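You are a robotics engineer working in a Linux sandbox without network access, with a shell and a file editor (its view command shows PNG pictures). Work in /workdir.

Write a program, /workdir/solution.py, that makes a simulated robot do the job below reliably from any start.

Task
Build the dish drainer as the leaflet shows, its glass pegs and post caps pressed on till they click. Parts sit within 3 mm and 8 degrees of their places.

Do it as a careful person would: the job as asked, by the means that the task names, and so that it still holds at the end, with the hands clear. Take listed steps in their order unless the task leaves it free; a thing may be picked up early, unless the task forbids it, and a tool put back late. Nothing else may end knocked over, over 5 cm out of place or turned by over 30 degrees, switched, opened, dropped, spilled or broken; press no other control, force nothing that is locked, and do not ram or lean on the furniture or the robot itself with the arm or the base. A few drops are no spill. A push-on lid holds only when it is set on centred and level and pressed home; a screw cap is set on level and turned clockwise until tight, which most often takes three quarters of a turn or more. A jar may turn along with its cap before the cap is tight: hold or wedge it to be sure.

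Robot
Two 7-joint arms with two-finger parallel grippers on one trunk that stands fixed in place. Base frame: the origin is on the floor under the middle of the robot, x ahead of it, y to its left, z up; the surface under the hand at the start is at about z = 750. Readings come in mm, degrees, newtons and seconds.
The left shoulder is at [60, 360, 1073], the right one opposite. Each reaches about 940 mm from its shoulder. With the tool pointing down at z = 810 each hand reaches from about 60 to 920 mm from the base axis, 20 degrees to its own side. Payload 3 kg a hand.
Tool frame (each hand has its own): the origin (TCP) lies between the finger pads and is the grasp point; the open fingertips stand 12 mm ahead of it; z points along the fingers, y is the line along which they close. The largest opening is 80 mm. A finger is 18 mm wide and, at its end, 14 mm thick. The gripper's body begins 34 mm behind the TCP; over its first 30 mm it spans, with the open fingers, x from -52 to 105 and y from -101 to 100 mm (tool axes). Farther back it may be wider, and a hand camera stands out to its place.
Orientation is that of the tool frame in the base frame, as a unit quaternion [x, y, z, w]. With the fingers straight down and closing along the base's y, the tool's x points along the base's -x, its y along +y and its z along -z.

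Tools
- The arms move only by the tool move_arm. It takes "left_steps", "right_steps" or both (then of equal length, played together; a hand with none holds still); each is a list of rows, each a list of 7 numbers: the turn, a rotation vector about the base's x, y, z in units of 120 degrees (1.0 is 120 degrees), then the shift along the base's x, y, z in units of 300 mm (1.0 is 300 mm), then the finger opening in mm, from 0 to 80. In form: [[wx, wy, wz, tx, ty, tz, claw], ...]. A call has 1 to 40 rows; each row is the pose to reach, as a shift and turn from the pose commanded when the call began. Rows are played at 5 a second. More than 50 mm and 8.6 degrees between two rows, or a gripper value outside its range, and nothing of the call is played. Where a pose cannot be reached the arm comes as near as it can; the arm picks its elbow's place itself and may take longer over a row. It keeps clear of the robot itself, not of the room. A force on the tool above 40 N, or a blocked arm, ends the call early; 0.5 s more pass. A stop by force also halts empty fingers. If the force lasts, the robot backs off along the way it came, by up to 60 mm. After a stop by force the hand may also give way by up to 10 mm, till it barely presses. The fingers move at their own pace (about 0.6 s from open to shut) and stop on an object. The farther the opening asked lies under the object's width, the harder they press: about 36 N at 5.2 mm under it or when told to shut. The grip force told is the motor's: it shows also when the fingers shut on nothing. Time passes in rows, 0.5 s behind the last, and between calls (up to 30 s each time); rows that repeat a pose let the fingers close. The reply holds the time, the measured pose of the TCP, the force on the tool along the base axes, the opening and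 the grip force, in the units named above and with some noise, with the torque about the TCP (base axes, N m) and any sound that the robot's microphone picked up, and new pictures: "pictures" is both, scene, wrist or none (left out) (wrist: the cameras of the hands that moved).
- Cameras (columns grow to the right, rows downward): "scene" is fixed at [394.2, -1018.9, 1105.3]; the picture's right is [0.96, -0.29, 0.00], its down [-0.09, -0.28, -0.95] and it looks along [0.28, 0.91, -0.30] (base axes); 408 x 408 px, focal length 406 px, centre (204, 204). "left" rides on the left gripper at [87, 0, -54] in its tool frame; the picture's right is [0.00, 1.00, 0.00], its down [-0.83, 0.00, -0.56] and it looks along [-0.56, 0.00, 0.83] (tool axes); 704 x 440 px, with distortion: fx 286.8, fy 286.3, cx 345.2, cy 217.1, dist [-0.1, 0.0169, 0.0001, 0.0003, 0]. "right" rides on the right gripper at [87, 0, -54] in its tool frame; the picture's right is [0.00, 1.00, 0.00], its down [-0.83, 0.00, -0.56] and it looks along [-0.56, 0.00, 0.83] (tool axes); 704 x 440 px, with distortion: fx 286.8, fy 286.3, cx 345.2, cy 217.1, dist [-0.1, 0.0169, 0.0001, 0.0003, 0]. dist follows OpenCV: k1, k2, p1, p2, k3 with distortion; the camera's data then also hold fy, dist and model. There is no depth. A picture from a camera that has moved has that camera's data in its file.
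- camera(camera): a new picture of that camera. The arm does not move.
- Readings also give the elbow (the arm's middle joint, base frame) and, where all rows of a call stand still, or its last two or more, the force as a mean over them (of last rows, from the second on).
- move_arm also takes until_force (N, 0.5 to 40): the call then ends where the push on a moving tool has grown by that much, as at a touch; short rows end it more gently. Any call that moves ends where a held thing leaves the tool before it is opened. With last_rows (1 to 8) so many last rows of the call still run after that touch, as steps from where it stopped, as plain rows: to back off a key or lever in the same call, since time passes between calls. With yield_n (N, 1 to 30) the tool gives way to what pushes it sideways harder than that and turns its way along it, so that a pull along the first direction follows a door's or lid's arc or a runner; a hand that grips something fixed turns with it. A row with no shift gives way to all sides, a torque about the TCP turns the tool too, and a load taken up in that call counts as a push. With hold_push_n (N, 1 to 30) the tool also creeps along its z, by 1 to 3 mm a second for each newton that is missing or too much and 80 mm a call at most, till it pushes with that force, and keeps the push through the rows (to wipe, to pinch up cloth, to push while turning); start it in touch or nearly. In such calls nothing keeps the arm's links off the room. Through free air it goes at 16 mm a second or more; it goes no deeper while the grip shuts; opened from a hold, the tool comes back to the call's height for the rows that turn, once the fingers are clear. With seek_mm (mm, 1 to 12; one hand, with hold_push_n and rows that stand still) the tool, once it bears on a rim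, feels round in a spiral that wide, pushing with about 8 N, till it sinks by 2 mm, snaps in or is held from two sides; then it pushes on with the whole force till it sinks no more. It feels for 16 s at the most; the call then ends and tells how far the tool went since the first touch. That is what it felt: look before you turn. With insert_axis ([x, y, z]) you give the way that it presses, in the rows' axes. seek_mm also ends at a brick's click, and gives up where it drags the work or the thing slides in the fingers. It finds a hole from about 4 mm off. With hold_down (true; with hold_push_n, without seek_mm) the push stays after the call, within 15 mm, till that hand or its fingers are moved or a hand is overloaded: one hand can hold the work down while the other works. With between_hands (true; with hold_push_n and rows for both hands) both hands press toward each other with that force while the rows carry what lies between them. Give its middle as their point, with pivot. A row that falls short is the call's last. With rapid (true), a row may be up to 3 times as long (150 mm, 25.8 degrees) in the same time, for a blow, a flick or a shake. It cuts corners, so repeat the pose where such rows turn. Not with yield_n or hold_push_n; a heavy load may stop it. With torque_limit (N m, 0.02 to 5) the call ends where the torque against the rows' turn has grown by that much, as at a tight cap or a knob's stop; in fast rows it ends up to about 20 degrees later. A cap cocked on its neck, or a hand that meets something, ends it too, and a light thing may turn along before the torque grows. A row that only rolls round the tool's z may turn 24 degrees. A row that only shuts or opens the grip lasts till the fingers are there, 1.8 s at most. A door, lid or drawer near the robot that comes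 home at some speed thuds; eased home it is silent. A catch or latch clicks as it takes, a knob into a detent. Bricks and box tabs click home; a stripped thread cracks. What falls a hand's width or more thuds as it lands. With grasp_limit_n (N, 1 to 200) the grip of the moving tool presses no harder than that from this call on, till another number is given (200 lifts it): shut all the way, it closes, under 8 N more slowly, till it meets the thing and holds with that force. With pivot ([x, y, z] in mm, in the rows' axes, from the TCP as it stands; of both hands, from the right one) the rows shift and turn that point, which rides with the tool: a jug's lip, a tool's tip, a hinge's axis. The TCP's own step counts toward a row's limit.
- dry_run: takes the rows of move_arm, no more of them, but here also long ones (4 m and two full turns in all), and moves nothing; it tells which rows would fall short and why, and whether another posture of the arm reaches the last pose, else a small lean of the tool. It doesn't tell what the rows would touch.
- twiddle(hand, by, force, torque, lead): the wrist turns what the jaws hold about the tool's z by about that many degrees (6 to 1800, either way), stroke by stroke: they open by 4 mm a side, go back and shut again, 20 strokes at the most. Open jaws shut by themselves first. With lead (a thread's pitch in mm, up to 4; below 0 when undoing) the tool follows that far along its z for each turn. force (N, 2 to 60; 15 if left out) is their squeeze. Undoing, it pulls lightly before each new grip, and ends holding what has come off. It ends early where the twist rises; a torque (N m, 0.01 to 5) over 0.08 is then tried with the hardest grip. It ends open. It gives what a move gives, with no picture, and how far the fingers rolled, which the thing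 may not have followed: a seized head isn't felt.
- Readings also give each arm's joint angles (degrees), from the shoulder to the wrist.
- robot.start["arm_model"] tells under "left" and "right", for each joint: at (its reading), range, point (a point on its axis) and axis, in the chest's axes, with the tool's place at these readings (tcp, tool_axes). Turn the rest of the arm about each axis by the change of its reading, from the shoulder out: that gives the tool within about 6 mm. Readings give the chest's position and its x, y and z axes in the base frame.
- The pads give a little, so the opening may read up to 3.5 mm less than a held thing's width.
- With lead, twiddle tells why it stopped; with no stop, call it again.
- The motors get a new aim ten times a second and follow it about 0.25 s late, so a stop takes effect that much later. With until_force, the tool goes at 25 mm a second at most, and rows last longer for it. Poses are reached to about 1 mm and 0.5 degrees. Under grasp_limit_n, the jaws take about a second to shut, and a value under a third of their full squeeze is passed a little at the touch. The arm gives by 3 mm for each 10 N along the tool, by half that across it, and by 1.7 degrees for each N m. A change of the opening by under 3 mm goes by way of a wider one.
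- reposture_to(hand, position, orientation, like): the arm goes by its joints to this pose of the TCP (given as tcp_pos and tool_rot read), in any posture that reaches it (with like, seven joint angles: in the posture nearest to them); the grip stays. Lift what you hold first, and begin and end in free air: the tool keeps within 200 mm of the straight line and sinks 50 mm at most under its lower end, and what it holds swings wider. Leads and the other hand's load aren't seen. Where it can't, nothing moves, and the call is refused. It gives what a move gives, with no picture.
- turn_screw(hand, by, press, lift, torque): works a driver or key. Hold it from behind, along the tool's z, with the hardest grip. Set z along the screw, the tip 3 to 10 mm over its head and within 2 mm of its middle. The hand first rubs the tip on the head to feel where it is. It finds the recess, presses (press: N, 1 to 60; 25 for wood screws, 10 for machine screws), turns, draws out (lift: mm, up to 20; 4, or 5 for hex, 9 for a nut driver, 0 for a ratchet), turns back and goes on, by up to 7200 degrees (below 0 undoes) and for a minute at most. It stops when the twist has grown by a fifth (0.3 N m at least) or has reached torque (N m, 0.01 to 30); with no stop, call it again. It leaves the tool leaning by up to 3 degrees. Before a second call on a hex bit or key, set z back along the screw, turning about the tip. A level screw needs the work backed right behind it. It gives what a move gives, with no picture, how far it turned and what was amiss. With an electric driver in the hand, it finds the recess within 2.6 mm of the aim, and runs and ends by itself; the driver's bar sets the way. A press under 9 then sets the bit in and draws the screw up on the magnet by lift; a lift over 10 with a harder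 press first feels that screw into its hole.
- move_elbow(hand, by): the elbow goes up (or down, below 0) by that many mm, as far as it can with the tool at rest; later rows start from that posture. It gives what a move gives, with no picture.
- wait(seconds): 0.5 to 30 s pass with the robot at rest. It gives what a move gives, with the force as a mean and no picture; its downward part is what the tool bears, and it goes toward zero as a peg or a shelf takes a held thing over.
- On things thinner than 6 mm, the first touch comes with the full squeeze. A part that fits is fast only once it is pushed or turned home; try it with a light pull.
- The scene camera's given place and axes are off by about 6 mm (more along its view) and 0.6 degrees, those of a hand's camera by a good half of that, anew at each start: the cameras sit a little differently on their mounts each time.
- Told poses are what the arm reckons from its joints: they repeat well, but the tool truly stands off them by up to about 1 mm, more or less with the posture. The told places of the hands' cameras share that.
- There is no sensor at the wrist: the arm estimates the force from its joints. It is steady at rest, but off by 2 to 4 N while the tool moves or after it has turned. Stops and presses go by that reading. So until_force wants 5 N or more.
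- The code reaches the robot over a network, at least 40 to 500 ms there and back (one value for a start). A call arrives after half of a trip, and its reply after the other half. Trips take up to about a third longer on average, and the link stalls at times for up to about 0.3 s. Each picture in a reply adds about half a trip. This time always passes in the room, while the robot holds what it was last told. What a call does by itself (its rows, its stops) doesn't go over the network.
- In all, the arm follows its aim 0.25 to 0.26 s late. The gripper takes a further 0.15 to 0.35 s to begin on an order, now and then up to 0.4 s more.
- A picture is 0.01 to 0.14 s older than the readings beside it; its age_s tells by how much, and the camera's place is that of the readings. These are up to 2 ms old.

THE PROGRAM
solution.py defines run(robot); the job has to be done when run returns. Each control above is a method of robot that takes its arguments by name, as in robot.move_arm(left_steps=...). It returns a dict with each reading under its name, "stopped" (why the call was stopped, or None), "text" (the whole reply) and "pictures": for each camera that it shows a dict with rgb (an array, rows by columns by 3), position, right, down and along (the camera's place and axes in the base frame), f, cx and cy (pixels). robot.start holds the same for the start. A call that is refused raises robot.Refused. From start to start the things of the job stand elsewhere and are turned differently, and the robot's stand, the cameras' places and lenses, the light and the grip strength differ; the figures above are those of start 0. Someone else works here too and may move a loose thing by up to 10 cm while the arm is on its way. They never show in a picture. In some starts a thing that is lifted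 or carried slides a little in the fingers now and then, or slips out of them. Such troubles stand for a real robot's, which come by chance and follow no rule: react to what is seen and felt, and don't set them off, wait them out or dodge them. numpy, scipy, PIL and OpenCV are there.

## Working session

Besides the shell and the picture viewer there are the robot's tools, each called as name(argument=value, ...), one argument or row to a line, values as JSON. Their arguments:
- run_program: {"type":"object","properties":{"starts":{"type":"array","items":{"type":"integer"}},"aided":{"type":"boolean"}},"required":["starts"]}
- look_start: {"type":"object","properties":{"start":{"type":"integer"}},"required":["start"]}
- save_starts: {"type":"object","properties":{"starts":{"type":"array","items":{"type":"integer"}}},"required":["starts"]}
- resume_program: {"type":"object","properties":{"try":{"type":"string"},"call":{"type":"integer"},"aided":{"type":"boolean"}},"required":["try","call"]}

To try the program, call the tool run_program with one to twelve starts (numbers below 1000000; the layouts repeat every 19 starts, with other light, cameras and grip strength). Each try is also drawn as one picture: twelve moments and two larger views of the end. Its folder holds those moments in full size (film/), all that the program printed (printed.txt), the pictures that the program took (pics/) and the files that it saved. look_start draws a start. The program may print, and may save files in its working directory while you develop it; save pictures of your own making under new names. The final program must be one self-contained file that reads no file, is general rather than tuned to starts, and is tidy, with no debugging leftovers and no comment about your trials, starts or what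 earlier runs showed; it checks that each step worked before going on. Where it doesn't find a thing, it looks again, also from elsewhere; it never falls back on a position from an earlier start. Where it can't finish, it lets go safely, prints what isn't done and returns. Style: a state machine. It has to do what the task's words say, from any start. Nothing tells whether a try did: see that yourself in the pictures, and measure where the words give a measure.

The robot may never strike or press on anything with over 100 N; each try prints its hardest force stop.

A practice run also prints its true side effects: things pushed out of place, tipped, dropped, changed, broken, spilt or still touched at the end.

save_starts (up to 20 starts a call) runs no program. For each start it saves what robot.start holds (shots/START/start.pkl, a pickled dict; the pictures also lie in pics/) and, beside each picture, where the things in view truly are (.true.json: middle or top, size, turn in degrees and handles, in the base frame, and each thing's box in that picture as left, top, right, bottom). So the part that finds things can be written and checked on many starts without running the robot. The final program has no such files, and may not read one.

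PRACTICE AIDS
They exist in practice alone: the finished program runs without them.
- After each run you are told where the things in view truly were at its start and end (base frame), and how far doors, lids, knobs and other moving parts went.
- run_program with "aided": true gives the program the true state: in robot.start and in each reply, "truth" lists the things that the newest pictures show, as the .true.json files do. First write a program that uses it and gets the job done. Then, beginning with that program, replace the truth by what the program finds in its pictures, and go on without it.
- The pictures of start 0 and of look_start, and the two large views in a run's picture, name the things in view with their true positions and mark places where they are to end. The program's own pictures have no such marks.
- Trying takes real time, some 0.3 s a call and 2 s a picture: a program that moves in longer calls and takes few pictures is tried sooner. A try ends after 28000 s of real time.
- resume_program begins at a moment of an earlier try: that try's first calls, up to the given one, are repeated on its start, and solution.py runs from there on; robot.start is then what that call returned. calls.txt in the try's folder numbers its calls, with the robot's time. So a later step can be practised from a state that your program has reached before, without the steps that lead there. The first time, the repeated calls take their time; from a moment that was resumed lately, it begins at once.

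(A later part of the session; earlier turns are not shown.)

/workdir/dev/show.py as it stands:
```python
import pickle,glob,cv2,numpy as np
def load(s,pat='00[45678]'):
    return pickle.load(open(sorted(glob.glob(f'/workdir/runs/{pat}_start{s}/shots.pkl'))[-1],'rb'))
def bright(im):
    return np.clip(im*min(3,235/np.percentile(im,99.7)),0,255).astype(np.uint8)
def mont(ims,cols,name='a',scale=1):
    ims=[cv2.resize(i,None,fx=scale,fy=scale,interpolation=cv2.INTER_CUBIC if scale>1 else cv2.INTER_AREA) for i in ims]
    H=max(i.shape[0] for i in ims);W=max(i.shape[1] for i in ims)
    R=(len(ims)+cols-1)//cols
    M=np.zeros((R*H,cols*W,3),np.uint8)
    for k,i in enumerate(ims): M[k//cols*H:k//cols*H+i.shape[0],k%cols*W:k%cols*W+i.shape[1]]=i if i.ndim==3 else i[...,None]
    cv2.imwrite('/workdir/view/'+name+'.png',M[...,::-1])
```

View /workdir/view/a.png

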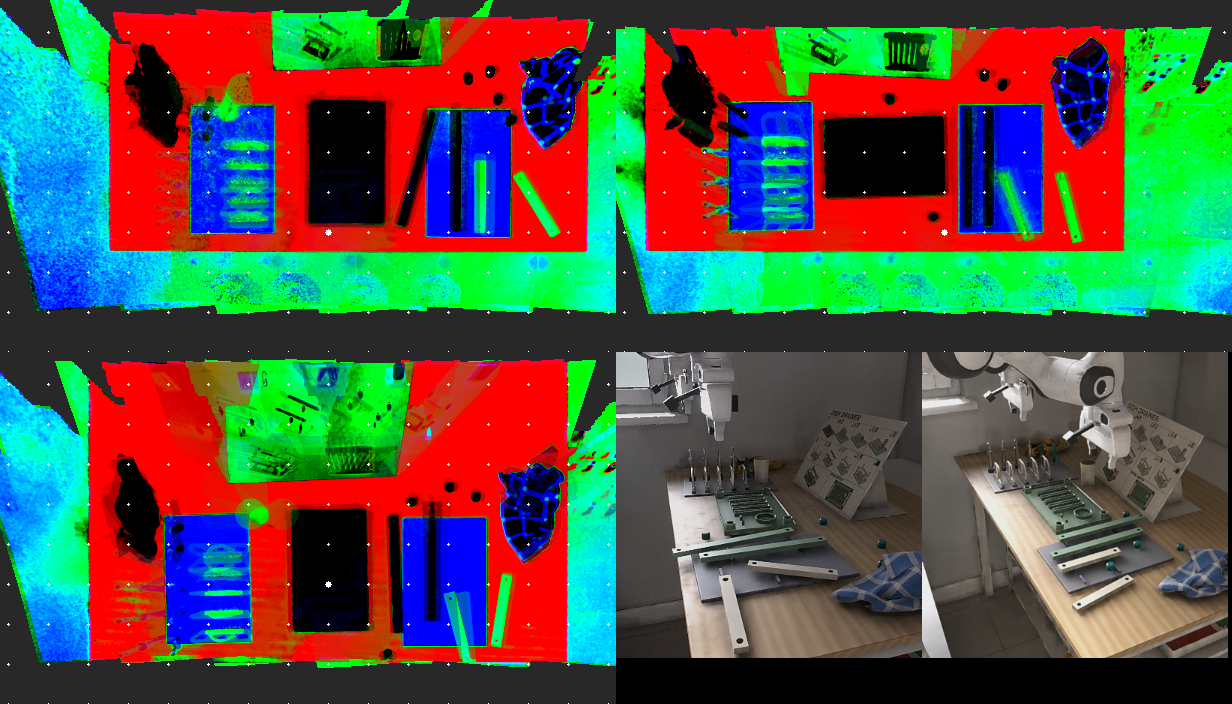

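```bash
cd /workdir && ls -la . src dev runs && wc -l src/*.py
```

```text
.:
total 76
drwxr-xr-x  9 agent agent  4096 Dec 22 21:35 .
drwxr-xr-x 22 root  root   4096 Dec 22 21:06 ..
-rw-r--r--  1 agent agent 29799 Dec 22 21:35 build.py
drwxr-xr-x  2 agent agent  4096 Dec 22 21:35 dev
drwxr-xr-x  2 agent agent  4096 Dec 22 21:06 pics
drwxr-xr-x 17 agent agent  4096 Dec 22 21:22 runs
drwxr-xr-x 21 agent agent  4096 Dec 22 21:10 shots
-rw-r--r--  1 agent agent  3716 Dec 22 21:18 solution.py
drwxr-xr-x  2 agent agent  4096 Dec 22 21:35 src
drwxr-xr-x  3 agent agent  4096 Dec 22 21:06 start0
drwxr-xr-x  2 agent agent  4096 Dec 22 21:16 view

dev:
total 184
drwxr-xr-x 2 agent agent  4096 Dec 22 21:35 .
drwxr-xr-x 9 agent agent  4096 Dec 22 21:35 ..
-rw-r--r-- 1 agent agent  4993 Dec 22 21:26 P.pkl
-rw-r--r-- 1 agent agent 18987 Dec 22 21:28 P2.pkl
-rw-r--r-- 1 agent agent 40999 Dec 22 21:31 P3.pkl
-rw-r--r-- 1 agent agent 45440 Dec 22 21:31 cams.pkl
-rw-r--r-- 1 agent agent  2753 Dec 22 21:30 id_3.py
-rw-r--r-- 1 agent agent  3554 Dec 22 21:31 id_4.py
-rw-r--r-- 1 agent agent  4075 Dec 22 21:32 id_5.py
-rw-r--r-- 1 agent agent  1564 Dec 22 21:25 id_base.py
-rw-r--r-- 1 agent agent  2025 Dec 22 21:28 id_base2.py
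-rw-r--r-- 1 agent agent  5421 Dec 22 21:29 ident.py
-rw-r--r-- 1 agent agent  2093 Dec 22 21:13 lib0.py
-rw-r--r-- 1 agent agent   806 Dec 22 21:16 mont.py
-rw-r--r-- 1 agent agent  1250 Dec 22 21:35 off.py
-rw-r--r-- 1 agent agent  1047 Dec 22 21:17 ortho.py
-rw-r--r-- 1 agent agent   738 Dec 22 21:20 show.py
-rw-r--r-- 1 agent agent  1666 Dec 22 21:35 t.py
-rw-r--r-- 1 agent agent   848 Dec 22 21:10 tab.py

runs:
total 68
drwxr-xr-x 17 agent agent 4096 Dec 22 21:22 .
drwxr-xr-x  9 agent agent 4096 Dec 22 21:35 ..
drwxr-xr-x  3 agent agent 4096 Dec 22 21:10 002_start1
drwxr-xr-x  4 agent agent 4096 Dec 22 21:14 003_start0
drwxr-xr-x  4 agent agent 4096 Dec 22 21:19 004_start1
drwxr-xr-x  4 agent agent 4096 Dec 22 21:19 004_start11
drwxr-xr-x  4 agent agent 4096 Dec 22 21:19 004_start12
drwxr-xr-x  4 agent agent 4096 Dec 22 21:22 005_start0
drwxr-xr-x  4 agent agent 4096 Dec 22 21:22 005_start10
drwxr-xr-x  4 agent agent 4096 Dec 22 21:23 005_start13
drwxr-xr-x  4 agent agent 4096 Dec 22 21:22 005_start15
drwxr-xr-x  4 agent agent 4096 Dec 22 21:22 005_start16
drwxr-xr-x  4 agent agent 4096 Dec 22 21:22 005_start17
drwxr-xr-x  4 agent agent 4096 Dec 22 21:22 005_start18
drwxr-xr-x  4 agent agent 4096 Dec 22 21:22 005_start4
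drwxr-xr-x  4 agent agent 4096 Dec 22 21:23 005_start7
drwxr-xr-x  4 agent agent 4096 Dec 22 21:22 005_start8

src:
total 44
drwxr-xr-x 2 agent agent  4096 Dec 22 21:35 .
drwxr-xr-x 9 agent agent  4096 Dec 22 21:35 ..
-rw-r--r-- 1 agent agent  1661 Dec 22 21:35 a_geometry.py
-rw-r--r-- 1 agent agent  5984 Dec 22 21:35 b_shapes.py
-rw-r--r-- 1 agent agent  6662 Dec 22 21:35 c_models.py
-rw-r--r-- 1 agent agent 15492 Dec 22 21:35 d_vision.py
   76 src/a_geometry.py
  119 src/b_shapes.py
  171 src/c_models.py
  308 src/d_vision.py
  674 total
```

```bash
cd /workdir && cat src/a_geometry.py src/b_shapes.py src/c_models.py
```

```text
import itertools
from dataclasses import dataclass

import cv2
import numpy as np
from scipy import ndimage
from scipy.spatial.transform import Rotation

# ---------------------------------------------------------------- poses (4 x 4, mm, degrees)

UP = np.array([0.0, 0.0, 1.0])


def unit(v):
    v = np.asarray(v, float)
    return v / (np.linalg.norm(v, axis=-1, keepdims=True) + 1e-12)


def turn(vector):
    return Rotation.from_rotvec(vector, degrees=True).as_matrix()


def turn_of(matrix):
    return Rotation.from_matrix(matrix).as_rotvec(degrees=True)


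def pose(position=(0, 0, 0), rotation=np.eye(3)):
    result = np.eye(4)
    result[:3, :3], result[:3, 3] = rotation, position
    return result


def flat(x, y, z, yaw=0.0):
    return pose((x, y, z), turn((0, 0, yaw)))


def inverse(a):
    return pose(-a[:3, :3].T @ a[:3, 3], a[:3, :3].T)


def apply(a, points):
    return np.asarray(points, float) @ a[:3, :3].T + a[:3, 3]


def shifted(a, by):
    return pose(a[:3, 3] + by, a[:3, :3])


def nudged(a, six):
    """The pose shifted and turned, in its own axes."""
    return a @ pose(six[:3], turn(six[3:]))


def offset(a, b):
    """The six numbers that nudge a to b."""
    step = inverse(a) @ b
    return np.r_[step[:3, 3], turn_of(step[:3, :3])]


def distance(a, b):
    return np.linalg.norm(a[:3, 3] - b[:3, 3])


def heading(a):
    return np.degrees(np.arctan2(a[1, 0], a[0, 0]))


def angle(u, v):
    return np.degrees(np.arccos(np.clip(unit(u) @ unit(v), -1, 1)))


def swing(u, v):
    """The shortest rotation that takes direction u to direction v."""
    return turn(unit(np.cross(u, v) + [1e-9, 0, 0]) * angle(u, v))


# ---------------------------------------------------------------- shapes

# How the face beside an edge differs from what is seen beyond it, as weights on log red, green, blue.
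ANY = (0.0, 0.0, 0.0)
BRIGHTER = (0.58, 0.58, 0.58)
DARKER = (-0.58, -0.58, -0.58)
GREENER = (-1.6, 1.6, 0.0)
PALER = (0.0, 0.3, 1.2)
BLUER = (-1.6, 0.0, 1.6)


class Shape:
    """A rigid body as edges that a camera sees and as solids that hide things or stand in the way.

    An edge sample holds a point, a tangent with its face on the left, that face's normal, the normal of the face
    that must be turned away for the edge to count (zero: it always counts), a colour cue and, on a rod, a radius.
    """

    def __init__(self, spacing=4.0):
        self.spacing = spacing
        self.edges = np.zeros((0, 16))
        self.solids = []

    def _add(self, points, tangents, face, beyond, cue, radii=0.0):
        rows = np.zeros((len(points), 16))
        for k, column in enumerate((points, unit(tangents), face, beyond, cue)):
            rows[:, 3 * k:3 * k + 3] = column
        rows[:, 15] = radii
        self.edges = np.vstack([self.edges, rows])

    def _steps(self, length, least=1):
        count = max(least, int(round(length / self.spacing)))
        return (np.arange(count) + 0.5) / count

    def line(self, a, b, cue, face=0.0, beyond=0.0, radii=(0.0, 0.0)):
        along = np.subtract(b, a)
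        steps = self._steps(np.linalg.norm(along))
        self._add(a + steps[:, None] * along, along, face, beyond, cue, np.interp(steps, (0, 1), radii))

    def rod(self, a, b, cue, radius_a, radius_b):
        self.line(a, b, cue, radii=(radius_a, radius_b))
        self.line(b, a, cue, radii=(radius_b, radius_a))

    def ring(self, centre, radius, cue, way=1, face=(0, 1), beyond=(0, 0)):
        """A level circle, its face inside (way 1) or outside (way -1); normals as (outward, upward)."""
        angles = 2 * np.pi * self._steps(2 * np.pi * radius, 16)
        out = np.c_[np.cos(angles), np.sin(angles), 0 * angles]
        self._add(centre + radius * out, way * np.cross(UP, out), face[0] * out + face[1] * UP,
                  beyond[0] * out + beyond[1] * UP, cue)

    def rectangle(self, centre, half_x, half_y, cue, way=1):
        corners = centre + np.array([[1, 1, 0], [-1, 1, 0], [-1, -1, 0], [1, -1, 0]])[::way] * [half_x, half_y, 0]
        for k in range(4):
            self.line(corners[k - 1], corners[k], cue, UP)

    def block_outline(self, centre, half, cue):
        faces = np.vstack([np.eye(3), -np.eye(3)])
        for face, beyond in itertools.product(faces, faces):
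            if face @ beyond == 0:
                middle, along = centre + (face + beyond) * half, np.cross(face, beyond) * half
                self.line(middle - along, middle + along, cue, face, beyond)

    def lathe_outline(self, profile, cue):
        """The outline of a convex body of revolution, from (radius, height) pairs going up."""
        profile = np.array(profile, float)
        normals = [(0, -1), *unit(np.diff(profile, axis=0)[:, ::-1] * [1, -1]), (0, 1)]
        for (radius, z), below, above in zip(profile, normals, normals[1:]):
            self.ring((0, 0, z), radius, cue, 1, above, below)
            self.ring((0, 0, z), radius, cue, -1, below, above)
        for (radius_a, a), (radius_b, b) in zip(profile, profile[1:]):
            if b - a > 4 * abs(radius_a - radius_b):
                self.rod((0, 0, a), (0, 0, b), cue, radius_a, radius_b)

    def box(self, x, y, low, high, half_x, half_y):
        self.solids.append((False, np.array([x, y, (low + high) / 2]), np.array([half_x, half_y, (high - low) / 2])))

    def cylinder(self, x, y, low, high, radius):
        self.solids.append((True, np.array([x, y, (low + high) / 2]), np.array([radius, radius, (high - low) / 2])))

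    def outline(self, eye):
        """Edge points, tangents and which of them face an eye, all in the shape's own frame."""
        points, tangents, face, beyond, _, radii = np.hsplit(self.edges, range(3, 16, 3))
        toward = eye - points
        facing = (np.sum(toward * face, -1) >= 0) & (np.sum(toward * beyond, -1) <= 0)
        toward = toward - tangents * np.sum(toward * tangents, -1, keepdims=True)
        span = np.linalg.norm(toward, axis=-1, keepdims=True) + 1e-9
        share, toward = np.minimum(radii / span, 1), toward / span
        points = points + radii * (share * toward + np.sqrt(1 - share ** 2) * np.cross(tangents, toward))
        return points, tangents, facing & (share[..., 0] < 0.7)

    def hides(self, points, eye, grow):
        """Which of the points lie behind a solid, grown by so many mm."""
        way = eye - points + 1e-9
        hidden = np.zeros(len(points), bool)
        for is_round, centre, half in self.solids:
            start, half = points - centre, half + grow
            first, second = (-half - start) / way, (half - start) / way
            enter, leave = np.minimum(first, second).max(1), np.maximum(first, second).min(1)
            if is_round:
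                square = np.sum(way[:, :2] ** 2, 1)
                middle = -np.sum(start[:, :2] * way[:, :2], 1) / square
                chord = middle ** 2 - (np.sum(start[:, :2] ** 2, 1) - half[0] ** 2) / square
                chord = np.sqrt(np.maximum(chord, 0))
                enter, leave = np.maximum(enter, middle - chord), np.minimum(leave, middle + chord)
            hidden |= np.minimum(leave, 1) > np.maximum(enter, 0)
        return hidden

    def gap(self, points):
        """Signed distance from points to the solids."""
        best = np.full(points.shape[:-1], np.inf)
        for is_round, centre, half in self.solids:
            out = np.abs(points - centre)
            if is_round:
                out[..., 0], out[..., 1] = np.hypot(out[..., 0], out[..., 1]), 0
            out -= half
            best = np.minimum(best, np.linalg.norm(np.maximum(out, 0), axis=-1) + np.minimum(out.max(-1), 0))
        return best


# ---------------------------------------------------------------- the kit and the gripper

FLOOR = 8.0                     # thickness of the base's floor and of the trays
SHOULDER = FLOOR + 85.0         # height at which the posts carry the rails
SOCKETS = [(132, 76), (132, -76), (-132, -76), (-132, 76)]
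SLOTS = [-94, -61, -28, 5, 38]
STUDS = [(71.9, -40.7), (105.9, -40.7)]
CUP_SEAT = (88.0, 25.9)


def base_shape():
    shape = Shape(7)
    shape.block_outline((0, 0, 10.4), (149.8, 94.8, 7.4), GREENER)
    shape.box(0, 0, 0, FLOOR, 149, 94)
    for side in (-1, 1):
        shape.box(side * 148.3, 0, 0, 17.8, 1.5, 94.8)
        shape.box(0, side * 93.3, 0, 17.8, 149.8, 1.5)
    for x, y in SOCKETS:
        shape.ring((x, y, 31.2), 12.5, BRIGHTER)
        shape.ring((x, y, 29.8), 8.1, BRIGHTER, -1)
        shape.cylinder(x, y, 0, 29.8, 12.5)
    for x in SLOTS:
        shape.rectangle((x, 0, 23.65), 7.5, 54.9, BRIGHTER)
        shape.rectangle((x, 0, 21.55), 3.2, 50.5, BRIGHTER, -1)
        shape.box(x, 0, 0, 21.55, 7.5, 54.9)
    for x, y in STUDS:
        shape.ring((x, y, 21.2), 3.2, BRIGHTER)
    shape.ring((*CUP_SEAT, 21.15), 28.55, BRIGHTER)
    shape.ring((*CUP_SEAT, 19.2), 24.6, BRIGHTER, -1)
    return shape


def hoop_shape():
    shape = Shape(5)
    shape.block_outline((0, 0, 9.5), (49.8, 3, 9.5), PALER)
    arch = [(43.5, 0, 22), (39.9, 0, 46), (37, 0, 58), (30, 0, 66.3), (23, 0, 69), (12, 0, 69.8)]
    arch += [(-x, y, z) for x, y, z in arch[::-1]]
    for a, b in zip(arch, arch[1:]):
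        shape.rod(a, b, PALER, 3.1, 3.1)
    shape.box(0, 0, 0, 19, 49.8, 3)
    shape.box(0, 0, 19, 68, 9.5, 2.8)
    shape.box(0, 0, 68, 71.5, 24, 2)
    for side in (-1, 1):
        shape.box(side * 40.2, 0, 36, 52, 0.8, 1.5)
        shape.box(side * 33.5, 0, 61, 63, 1, 1.5)
    return shape


def post_shape():
    shape = Shape(4)
    shape.rod((0, 0, 3), (0, 0, 81), ANY, 7.8, 7.8)
    shape.rod((0, 0, 88), (0, 0, 114), ANY, 4.4, 4.4)
    shape.ring((0, 0, 1), 7.7, ANY, -1, (1, 0), (0, -1))
    shape.ring((0, 0, 84.3), 8, BRIGHTER)
    shape.ring((0, 0, 116.3), 4.5, BRIGHTER)
    shape.cylinder(0, 0, 1, 84.3, 7.8)
    shape.cylinder(0, 0, 84.3, 116.3, 4.4)
    return shape


def peg_shape():
    shape = Shape(3)
    shape.lathe_outline([(7.4, 1), (6.36, 71.9), (3.95, 79.3)], GREENER)
    shape.cylinder(0, 0, 1, 72, 6.4)
    shape.cylinder(0, 0, 72, 79.3, 4)
    return shape


def cap_shape():
    shape = Shape(2)
    shape.lathe_outline([(9.2, 0.2), (9.8, 13), (8, 15.3)], GREENER)
    shape.cylinder(0, 0, 0.2, 14, 9.3)
    return shape


def cup_shape():
    shape = Shape(5)
    shape.lathe_outline([(24, 1.5), (27.7, 88)], ANY)
    shape.ring((0, 0, 88), 24.1, BRIGHTER, -1)
    for low, high, radius in ((1.5, 30, 24), (30, 60, 25.2), (60, 80, 26.5), (80, 88, 27.4)):
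        shape.cylinder(0, 0, low, high, radius)
    return shape


def rail_shape(hole, cue):
    shape = Shape(7)
    shape.block_outline((0, 0, 5.8), (hole + 13, 11.1, 5.8), cue)
    for side in (-1, 1):
        shape.ring((side * hole, 0, 11.4), 4.9, DARKER)
    shape.box(0, 0, 0, 11.4, hole + 13, 11)
    return shape


def plate_shape(half_x, half_y, height):
    shape = Shape(10)
    shape.block_outline((0, 0, height / 2), (half_x, half_y, height / 2), BLUER)
    shape.box(0, 0, 0, height, half_x, half_y)
    return shape


def fingertip_marks(opening):
    """The edges of the black pads and their white backs, in the tool frame."""
    shape = Shape(1.5)
    for a, b, cue in (((9.08, 8.97, 7), (9.08, 8.97, -6), BRIGHTER), ((9.08, 14.03, -6), (9.08, 14.03, 7), BRIGHTER),
                      ((7, 7.05, -6.48), (-6, 7.05, -6.48), BRIGHTER), ((9.08, 13, 9.63), (9.08, 9.5, 9.63), BRIGHTER),
                      ((9.08, 7, 9.32), (9.08, 2, 9.32), DARKER), ((-6.52, 2, -6.48), (-6.52, 7, -6.48), DARKER)):
        ends = np.add([a, b], (0, opening / 2, 0))
        shape.line(*ends, cue)
        shape.line(*(ends[::-1] * [1, -1, 1]), cue)
    return shape


def gripper_shape(opening, whole=True):
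    """The fingers and the palm; whole, also the camera, its bracket and the wrist."""
    shape = Shape()
    for side in (-1, 1):
        shape.box(0, side * (opening / 2 + 7), -9, 10.5, 9, 7)
        shape.box(0, side * (opening / 2 + 13), -20, -6, 10, 8)
        shape.box(0, side * (opening / 2 + 16), -38, -20, 11, 12)
    shape.box(0, 0, -70, -37, 22, 101)
    if whole:
        shape.box(-10, 0, -105, -34, 42, 102)
        shape.box(70, 0, -105, -34, 38, 45)
        shape.cylinder(0, 0, -290, -105, 62)
    return shape


@dataclass(eq=False)
class Kind:
    """A sort of part. Its frame has the origin under its middle, z up, and the fingers close along y."""
    name: str
    shape: Shape
    colour: str
    size: tuple         # along x, y and z
    grips: list         # (x, z, width there), the best first
    depth: float        # how far it travels in or on its mate
    is_round: bool = True
    clicks: bool = False


HOOP = Kind("plate hoop", hoop_shape(), "cream", (100, 6, 73), [(0, 58, 6)], 16, is_round=False)
PEG = Kind("glass peg", peg_shape(), "teal", (15, 15, 80), [(0, 62, 13), (0, 68, 13)], 14, clicks=True)
CUP = Kind("cutlery cup", cup_shape(), "cream", (53, 53, 88), [(0, 76, 54.5), (0, 62, 53.5)], 14)
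POST = Kind("corner post", post_shape(), "steel", (16, 16, 119), [(0, 101, 9)], 24)
LONG_RAIL = Kind("long rail", rail_shape(132, GREENER), "green", (290, 22, 12),
                 [(x, z, 22) for z in (9, 12, 15) for x in (0, -30, 30, -60, 60)], 34, is_round=False)
SHORT_RAIL = Kind("short rail", rail_shape(76, PALER), "cream", (178, 22, 12),
                  [(x, z, 22) for z in (9, 12, 15) for x in (0, -20, 20, -40, 40)], 22, is_round=False)
CAP = Kind("post cap", cap_shape(), "teal", (20, 20, 16), [(0, 12, 20), (0, 15, 20)], 10, clicks=True)

BASE = base_shape()
TRAY = plate_shape(159, 104, FLOOR)
RAIL_TRAY = plate_shape(156, 107, FLOOR)
LEAFLET = plate_shape(130, 160, 2)

# The steps of the leaflet in their order, with the places in the base's frame.
STEPS = [
    (HOOP, [flat(x, 0, FLOOR, 90) for x in SLOTS]),
    (PEG, [flat(x, y, FLOOR) for x, y in STUDS]),
    (CUP, [flat(*CUP_SEAT, FLOOR)]),
    (POST, [flat(x, y, FLOOR) for x, y in SOCKETS]),
    (LONG_RAIL, [flat(0, y, SHOULDER) for y in (-76, 76)]),
    (SHORT_RAIL, [flat(x, 0, SHOULDER + 12, 90) for x in (-132, 132)]),
    (CAP, [flat(x, y, SHOULDER + 24) for x, y in SOCKETS]),
]

# How the upright parts come packed, in the tray's frame.
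PACKED = ([(HOOP, flat(45 * k - 127.8, -40.4, FLOOR, 90)) for k in range(5)]
          + [(POST if k < 4 else PEG, flat(52 * k - 129.8, 65.8, FLOOR)) for k in range(6)])
```

```bash
cd /workdir && cat src/d_vision.py; cat dev/off.py; cat dev/t.py
```

```text
# ---------------------------------------------------------------- pictures

# Bounds of log(red / green) and log(blue / green), counted from the table's wood.
COLOURS = {
    "wood": ((-0.08, 0.10), (-0.13, 0.075)),
    "green": ((-0.52, -0.235), (0.0, 0.235)),
    "teal": ((-9.0, -0.52), (0.08, 0.42)),
    "cream": ((-0.20, -0.04), (0.07, 0.245)),
    "grey": ((-0.26, -0.09), (0.20, 0.42)),
    "pale": ((-0.26, -0.04), (0.085, 0.42)),
    "steel": ((-0.45, 0.05), (0.0, 0.45)),
    "blue": ((-2.0, -0.1), (0.46, 3.0)),
    "yellow": ((-0.1, 3.0), (-3.0, -0.2)),
}
VIEW_ERROR = (0.35, 0.35, 0.3, 0.04, 0.04, 0.04)
FIXED = (0, 0, 0, 0, 0, 0)


def sample(image, pixels, how=cv2.INTER_LINEAR):
    """The image at any array of pixel places."""
    count = pixels.size // 2
    grid = np.zeros((count // 1024 + 1, 1024, 2), np.float32)
    grid.reshape(-1, 2)[:count] = pixels.reshape(-1, 2)
    values = cv2.remap(image, grid, None, how, borderMode=cv2.BORDER_REPLICATE)
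    return values.reshape(-1, *image.shape[2:])[:count].reshape(*pixels.shape[:-1], *image.shape[2:])


class Camera:
    """What is known of one hand's camera: its place on the tool and how it renders the table's wood."""
    NOMINAL = pose((86.7, 0, -53.6), turn((0, -34.2, 0)) @ turn((0, 0, 90)))

    def __init__(self):
        self.mount = self.NOMINAL
        self.wood = np.zeros(2)


class View:
    """One picture of a hand camera, with the pose of the tool that took it."""

    def __init__(self, camera, picture, tool, opening):
        self.camera, self.tool, self.opening = camera, tool, opening
        self.focal = np.array([picture["f"], picture.get("fy", picture["f"])])
        self.centre = np.array([picture["cx"], picture["cy"]]) - 0.5
        self.distortion = picture.get("dist", np.zeros(5))
        rgb = np.asarray(picture["rgb"], np.float32)
        self.size = np.array(rgb.shape[1::-1])
        self.tone = np.log(cv2.GaussianBlur(rgb, (0, 0), 0.6) / np.float32(np.percentile(rgb, 90) + 1) + 0.3)
        smooth = np.log(cv2.GaussianBlur(rgb, (0, 0), 1.1) + 4)
        self.chroma = smooth[..., ::2] - smooth[..., 1:2]
        self._colours, self._clear = {}, None

    @property
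    def eye(self):
        return self.tool @ self.camera.mount

    def colour(self, name):
        """How well each pixel matches a material, from 0 to 1."""
        if name not in self._colours:
            low, high = np.array(COLOURS[name]).T + self.camera.wood
            inside = np.minimum(self.chroma - low, high - self.chroma).min(-1)
            self._colours[name] = np.clip(0.5 + inside / 0.05, 0, 1).astype(np.float32)
        return self._colours[name]

    def project(self, points):
        """Pixels of points in the camera's frame, and which of them fall in the picture."""
        depth = np.maximum(points[..., 2], 1)
        x, y = points[..., 0] / depth, points[..., 1] / depth
        k1, k2, p1, p2, k3 = self.distortion
        r = np.minimum(x * x + y * y, 4)
        scale = 1 + r * (k1 + r * (k2 + r * k3))
        pixels = np.stack([x * scale + 2 * p1 * x * y + p2 * (r + 2 * x * x),
                           y * scale + 2 * p2 * x * y + p1 * (r + 2 * y * y)], -1) * self.focal + self.centre
        return pixels, (depth > 20) & (r < 4) & (pixels > 5).all(-1) & (pixels < self.size - 6).all(-1)

    def clear(self, pixels):
        """Which pixels the hand's own fingers leave free."""
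        if self._clear is None:
            grid = np.mgrid[:self.size[1]:4, :self.size[0]:4][::-1].transpose(1, 2, 0)
            rays = cv2.undistortPoints(((grid - self.centre) / self.focal).reshape(-1, 1, 2), np.eye(3),
                                       np.array(self.distortion))[:, 0]
            far = apply(self.camera.mount, 400 * np.c_[rays, np.ones(len(rays))])
            hidden = gripper_shape(self.opening, whole=False).hides(far, self.camera.mount[:3, 3], 1.5)
            self._clear = 1 - hidden.reshape(grid.shape[:2]).astype(np.float32)
        return sample(self._clear, pixels / 4) > 0.9

    def edges(self, at, points, tangents):
        """Pixels, outward normals and visibility of edge samples of a body posed in the camera's frame."""
        rotation, position = np.swapaxes(at[..., :3, :3], -1, -2), at[..., None, :3, 3]
        pixels, inside = self.project(points @ rotation + position)
        along = unit(self.project((points + 0.5 * tangents) @ rotation + position)[0] - pixels)
        return pixels, along[..., ::-1] * [-1, 1], inside

    def find_edges(self, pixels, normals, cues, reach):
        """For each sample the way along its normal to the likeliest edge, and that edge's strength."""
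        steps = np.arange(-reach - 1, reach + 1.01, 0.5)
        line = pixels[:, None] + steps[:, None] * normals[:, None]
        aside = 1.2 * (normals[:, ::-1] * [-1, 1])[:, None]
        profile = sum(sample(self.tone, line + k * aside, cv2.INTER_CUBIC) for k in (-1, 0, 1)) / 3
        slope = contrast(profile[:, :-2] - profile[:, 2:], cues[:, None])
        before, here, after, steps = slope[:, :-2], slope[:, 1:-1], slope[:, 2:], steps[2:-2]
        merit = ((here >= before) & (here > after) & (here > 0.02)) * np.sqrt(here)
        merit = merit * np.exp(-0.5 * (steps / (0.6 * reach)) ** 2)
        best = np.arange(len(pixels)), merit.argmax(1)
        bend = np.minimum(before[best] - 2 * here[best] + after[best], -1e-6)
        way = steps[best[1]] + np.clip(0.25 * (before[best] - after[best]) / bend, -0.5, 0.5)
        return way, here[best] * (merit[best] > 0)


def contrast(difference, cues):
    signed = np.maximum(np.sum(difference * cues, -1), 0)
    return np.where(cues.any(-1), signed, np.linalg.norm(difference, axis=-1))


def unscreened(view, points, screens):
    """Which points no other body, given as (shape, pose), hides from a view."""
    free, eye = np.ones(len(points), bool), view.eye[:3, 3]
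    for shape, at in screens:
        back = inverse(at)
        free &= ~shape.hides(apply(back, points + 3 * unit(eye - points)), apply(back, eye), 1.0)
    return free


# ---------------------------------------------------------------- fitting shapes to pictures

class Estimate:
    """A pose with its expected errors (mm and degrees, in its own axes); a zero holds that freedom fixed."""

    def __init__(self, at, spread=FIXED, pivot=np.eye(4)):
        self.prior, self.back = at @ pivot, inverse(pivot)
        self.spread = np.array(spread, float)
        self.free = np.flatnonzero(self.spread)
        self.change, self.at = np.zeros(6), at

    def set(self, change):
        self.change, self.at = change, nudged(self.prior, change) @ self.back


class Sighting:
    """A body in a view. After adjust, count samples were in sight and hits of them lay on an edge."""

    def __init__(self, view, shape, body, screens=(), tool=None, mount=None):
        self.view, self.shape, self.body = view, shape, body
        self.tool = tool or Estimate(view.tool, VIEW_ERROR)
        self.mount = mount or Estimate(view.camera.mount)
        self.count = self.hits = 0
        points = shape.outline(inverse(self.placed())[:3, 3])[0]
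        self.open = unscreened(view, apply(body.at, points), screens)

    def placed(self):
        return inverse(self.tool.at @ self.mount.at) @ self.body.at

    def equations(self, reach, columns):
        """Weighted rows that tie the free numbers to the edges found within so many pixels."""
        at = self.placed()
        eye = inverse(at)[:3, 3]
        points, tangents, facing = self.shape.outline(eye)
        pixels, normals, inside = self.view.edges(at, points, tangents)
        seen = self.open & facing & inside & ~self.shape.hides(points, eye, -0.4)
        if self.body is not self.tool:
            seen &= self.view.clear(pixels)
        points, pixels, normals = points[seen], pixels[seen], normals[seen]
        way, strength = self.view.find_edges(pixels, normals, self.shape.edges[seen, 12:15], reach)
        self.count, self.hits = len(way), np.sum((np.abs(way) < 0.9) * np.minimum(strength / 0.04, 1))
        scale = max(0.6, reach / 2.5)
        weight = np.sqrt(np.minimum(strength / 0.08, 1)) / (1 + (way / scale) ** 2) / (1.5 * scale)
        rows = np.zeros((len(way), len(columns)))
        for estimate in {self.body, self.tool, self.mount}:
            change = estimate.change
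            for k in estimate.free:
                estimate.set(change + 0.01 * np.eye(6)[k])
                moved = self.view.project(apply(self.placed(), points))[0] - pixels
                rows[:, columns[estimate, k]] = np.sum(moved * normals, 1) / 0.01
            estimate.set(change)
        return rows * weight[:, None], way * weight


def adjust(sightings, reaches=(6, 5, 4, 3, 2, 2, 2)):
    """Move all estimates together until the shapes' edges lie on those of the pictures."""
    estimates = list(dict.fromkeys(e for s in sightings for e in (s.body, s.tool, s.mount)))
    columns = {key: n for n, key in enumerate((e, k) for e in estimates for k in e.free)}
    stiffness = np.array([e.spread[k] ** -2 for e, k in columns])
    for reach in reaches:
        matrix, vector = np.diag(stiffness), -stiffness * [e.change[k] for e, k in columns]
        for sighting in sightings:
            rows, way = sighting.equations(reach, columns)
            matrix, vector = matrix + rows.T @ rows, vector + rows.T @ way
        sightings = [s for s in sightings if s.count]
        step = np.linalg.solve(matrix, vector)
        for e in estimates:
            e.set(e.change + [step[columns[e, k]] if e.spread[k] else 0 for k in range(6)])


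def agreement(sightings):
    """The share of the edge samples in sight that the pictures bear out."""
    return sum(s.hits for s in sightings) / (sum(s.count for s in sightings) + 4)


def fit(shape, at, spread, views, screens=(), pivot=np.eye(4), reaches=(6, 5, 4, 3, 2, 2, 2)):
    body = Estimate(at, spread, pivot)
    sightings = [Sighting(view, shape, body, screens) for view in views]
    adjust(sightings, reaches)
    return body.at, agreement(sightings)


def rate(shape, colour, poses, views, reach, screens=()):
    """For many poses at once, how well colour and contrast bear out the shape's edges, from 0 to 1."""
    poses = np.asarray(poses)
    total, count = np.zeros(len(poses)), np.zeros(len(poses))
    for view in views:
        at = inverse(view.eye) @ poses
        if not view.project(apply(at[0], shape.edges[:, :3]))[1].any():
            continue
        eyes = -np.einsum("nji,nj->ni", at[:, :3, :3], at[:, :3, 3])
        points, tangents, facing = shape.outline(eyes[:, None])
        pixels, normals, seen = view.edges(at, points, tangents)
        seen &= facing & unscreened(view, apply(poses[0], points[0]), screens)
        inner, outer = pixels - reach * normals, pixels + reach * normals
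        merit = np.tanh(contrast(sample(view.tone, inner) - sample(view.tone, outer), shape.edges[:, 12:15]) / 0.2)
        if colour:
            seen &= view.clear(pixels)
            merit *= np.maximum(sample(view.colour(colour), inner), shape.edges[:, 13] < 0)
        total, count = total + np.sum(merit * seen, 1), count + seen.sum(1)
    return total / (np.maximum(count, 0.8 * count[0]) + 0.1 * len(shape.edges))


def search(shape, colour, at, spread, views, screens=(), pivot=np.eye(4)):
    """The best rated pose round about a rough one, by ever narrower draws."""
    random, spread = np.random.default_rng(0), np.array(spread, float)
    for scale, reach in ((1, 4), (0.7, 4), (0.45, 3), (0.25, 2.5), (0.12, 2)):
        draws = random.normal(size=(160, 6)) * spread * scale
        draws[0] = 0
        steps = np.tile(np.eye(4), (len(draws), 1, 1))
        steps[:, :3, :3], steps[:, :3, 3] = turn(draws[:, 3:]), draws[:, :3]
        poses = at @ pivot @ steps @ inverse(pivot)
        at = poses[rate(shape, colour, poses, views, reach, screens).argmax()]
    return at


def calibrate_on_fingers(camera, views):
    """Place a camera on its tool from where the open fingertips show, and note its colour of the wood."""
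    marks = fingertip_marks(80)
    shifts = np.mgrid[-9:9.1:1.2, -7:7.1:1.0, -10:10.1:1.0].reshape(3, -1).T
    poses = np.tile(np.eye(4), (len(shifts), 1, 1))
    poses[:, :3, 3] = shifts
    merit = sum(rate(marks, None, view.tool @ poses, [view], 3) for view in views[:3])
    mount = Estimate(shifted(camera.mount, -shifts[merit.argmax()]), (2, 2, 2, 0.2, 0.2, 0.2))
    adjust(finger_sightings(views, mount))
    camera.mount = mount.at
    chroma = np.concatenate([view.chroma[:280:4, ::4].reshape(-1, 2) for view in views])
    warmth = chroma[:, 0] - chroma[:, 1]
    camera.wood = np.median(chroma[warmth > np.percentile(warmth, 70)], 0)


def finger_sightings(views, mount):
    tool = Estimate(np.eye(4))
    return [Sighting(view, fingertip_marks(80), tool, (), tool, mount) for view in views]


# ---------------------------------------------------------------- maps of the table

CELL = 2.5
MAP_X, MAP_Y = np.mgrid[200:1080:CELL, -720:820:CELL]


def colour_map(views, colour, height):
    """How well each spot of a level plane shows a material, over the views that see it (NaN: none does)."""
    points = np.dstack([MAP_X, MAP_Y, 0 * MAP_X + height])
    total, weight = 0, 0
    for view in views:
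        local = apply(inverse(view.eye), points)
        pixels, seen = view.project(local)
        trust = (seen & view.clear(pixels)) * (300 / np.linalg.norm(local, axis=-1)) ** 4
        total, weight = total + trust * sample(view.colour(colour), pixels), weight + trust
    return np.where(weight > 0.02, total / (weight + 1e-9), np.nan).astype(np.float32)


def patches(chart, length, width, count, yaws):
    """The best places (x, y, yaw) for a rectangle that the map fills and whose surroundings it leaves empty."""
    chart, border = np.nan_to_num(chart), 10
    reach = np.ceil((np.hypot(length, width) / 2 + border) / CELL) * CELL
    x, y = np.mgrid[-reach:reach + 1:CELL, -reach:reach + 1:CELL]
    best, best_yaw = np.full(chart.shape, -1, np.float32), np.zeros(chart.shape)
    for yaw in yaws:
        cos, sin = np.cos(np.radians(yaw)), np.sin(np.radians(yaw))
        out = np.maximum(np.abs(x * cos + y * sin) - length / 2, np.abs(y * cos - x * sin) - width / 2)
        inside, around = out <= 0, (out > 2) & (out < border)
        merit = cv2.filter2D(chart, -1, inside / inside.sum() - 0.7 * around / around.sum(),
                             borderType=cv2.BORDER_CONSTANT)
        best_yaw[merit > best] = yaw
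        best = np.maximum(best, merit)
    found = []
    while len(found) < count and best.max() > 0.15:
        cell = np.unravel_index(best.argmax(), best.shape)
        found.append((MAP_X[cell], MAP_Y[cell], best_yaw[cell]))
        local = apply(inverse(flat(*found[-1][:2], 0, found[-1][2])), np.dstack([MAP_X, MAP_Y, 0 * MAP_X]))
        best[(np.abs(local[..., 0]) < 0.6 * length + 5) & (np.abs(local[..., 1]) < 0.6 * width + 5)] = -1
    return found


def footprint(shape, at, margin):
    """The cells of the map under a body."""
    corners = np.concatenate([centre + half * np.array(list(itertools.product((-1, 1), repeat=3)))
                              for _, centre, half in shape.solids])
    cells = np.round((apply(at, corners)[:, 1::-1] - (MAP_Y[0, 0], MAP_X[0, 0])) / CELL).astype(np.int32)
    outside = cv2.fillConvexPoly(np.ones(MAP_X.shape, np.uint8), cv2.convexHull(cells), 0)
    return cv2.distanceTransform(outside, cv2.DIST_L2, 3) * CELL <= margin


import sys,time,glob; sys.path.insert(0,'/workdir/dev')
from show import *
exec(compile(''.join(open(f).read() for f in sorted(glob.glob('/workdir/src/*.py'))),'/workdir/build.py','exec'))
open('/workdir/build.py','w').write(''.join(open(f).read() for f in sorted(glob.glob('/workdir/src/*.py'))))
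np.set_printoptions(precision=2,suppress=True,linewidth=200)
S=[0,1,4,7,8,10,11,12,13,15,16,17,18]
def mkviews(s):
    D=load(s);cams={'left':Camera(),'right':Camera()};vs=[]
    for sh in D['shots']:
        p=sh['pic'];told=pose(p['position'],Rotation.from_matrix(np.array([p['right'],p['down'],p['along']]).T).as_matrix())@inverse(Camera.NOMINAL)
        told[:3,3]=(told[:3,3]+sh['pose'][0])/2
        v=View(cams[sh['hand']],p,told,80);v.rgb=p['rgb'];vs.append(v)
    return D,cams,vs
def draw(v,items,scale=1):
    im=cv2.resize(bright(v.rgb),None,fx=scale,fy=scale,interpolation=cv2.INTER_CUBIC)
    for sh,at in items:
        T=inverse(v.eye)@at;eye=inverse(T)[:3,3];X,Tn,fa=sh.outline(eye);uv,ok=v.project(apply(T,X))
        for p in (uv[ok&fa&~sh.hides(X,eye,-.4)]+.5)*scale-.5:cv2.circle(im,tuple(int(round(x)) for x in p),1,(255,0,0),-1)
    return im[::-1,::-1]
def pp(at): return np.r_[at[:3,3],heading(at),angle(at[:3,2],UP)].round(1)
from off import *
P=pickle.load(open('P3.pkl','rb'));ims=[]
for s in S:
    D,cams,vs=mkviews(s);t0=time.time()
    calibrate_on_fingers(cams['right'],vs[:4]);calibrate_on_fingers(cams['left'],vs[8:12]);t1=time.time()
    ref={h:nudged(Camera.NOMINAL,[P[f'{s}{h}{i}'] for i in range(6)]) for h in cams}
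    err=lambda:np.concatenate([(cams[h].mount@inverse(ref[h])@[0,0,z,1]-[0,0,z,1])[:3] for h in cams for z in(0,100)])
    e0=err();sv=vs[:4]+vs[8:12]
    x,y,a=patches(colour_map(sv,'green',762),300,190,1,range(0,180,3))[0]
    c=[search(BASE,None,flat(x,y,750,a+k),(4,4,0,0,0,1.5),sv[2:6]) for k in(0,180)];r=rate(BASE,None,c,sv,2);at=c[r.argmax()];t2=time.time()
    body=Estimate(at,(5,5,.3,0,0,2));mounts={c:Estimate(c.mount,(2,2,2,.3,.3,.3)) for c in cams.values()}
    si=[Sighting(v,BASE,body,mount=mounts[v.camera]) for v in sv]
    adjust(si+finger_sightings(vs[:4],mounts[cams['right']])+finger_sightings(vs[8:12],mounts[cams['left']]))
    for c in mounts:c.mount=mounts[c].at
    print(s,abs(e0).max().round(1),err(),r,round(agreement(si),2),pp(body.at)[[0,1,3]]-[P[f'{s}{n}'] for n in 'xya'],np.diff([t0,t1,t2,time.time()]))
    if s in(0,11,17):
        ims.append(np.nan_to_num(np.dstack([colour_map(sv,'wood',750),colour_map(sv,'cream',750),colour_map(sv,'grey',758)])*255,nan=40).astype(np.uint8)[::-1,::-1].copy())
        for x in range(200,1100,100):
            for y in range(-700,900,100):cv2.circle(ims[-1],(int((820-y)/2.5),int((1080-x)/2.5)),3 if x==500 and y==0 else 1,(255,255,255),-1)
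ims.append(cv2.resize(np.hstack([bright(cv2.imread(f'../shots/{s}/pics/000_scene.png')[...,::-1]) for s in(15,7)]),None,fx=.75,fy=.75))
mont(ims,2)
```

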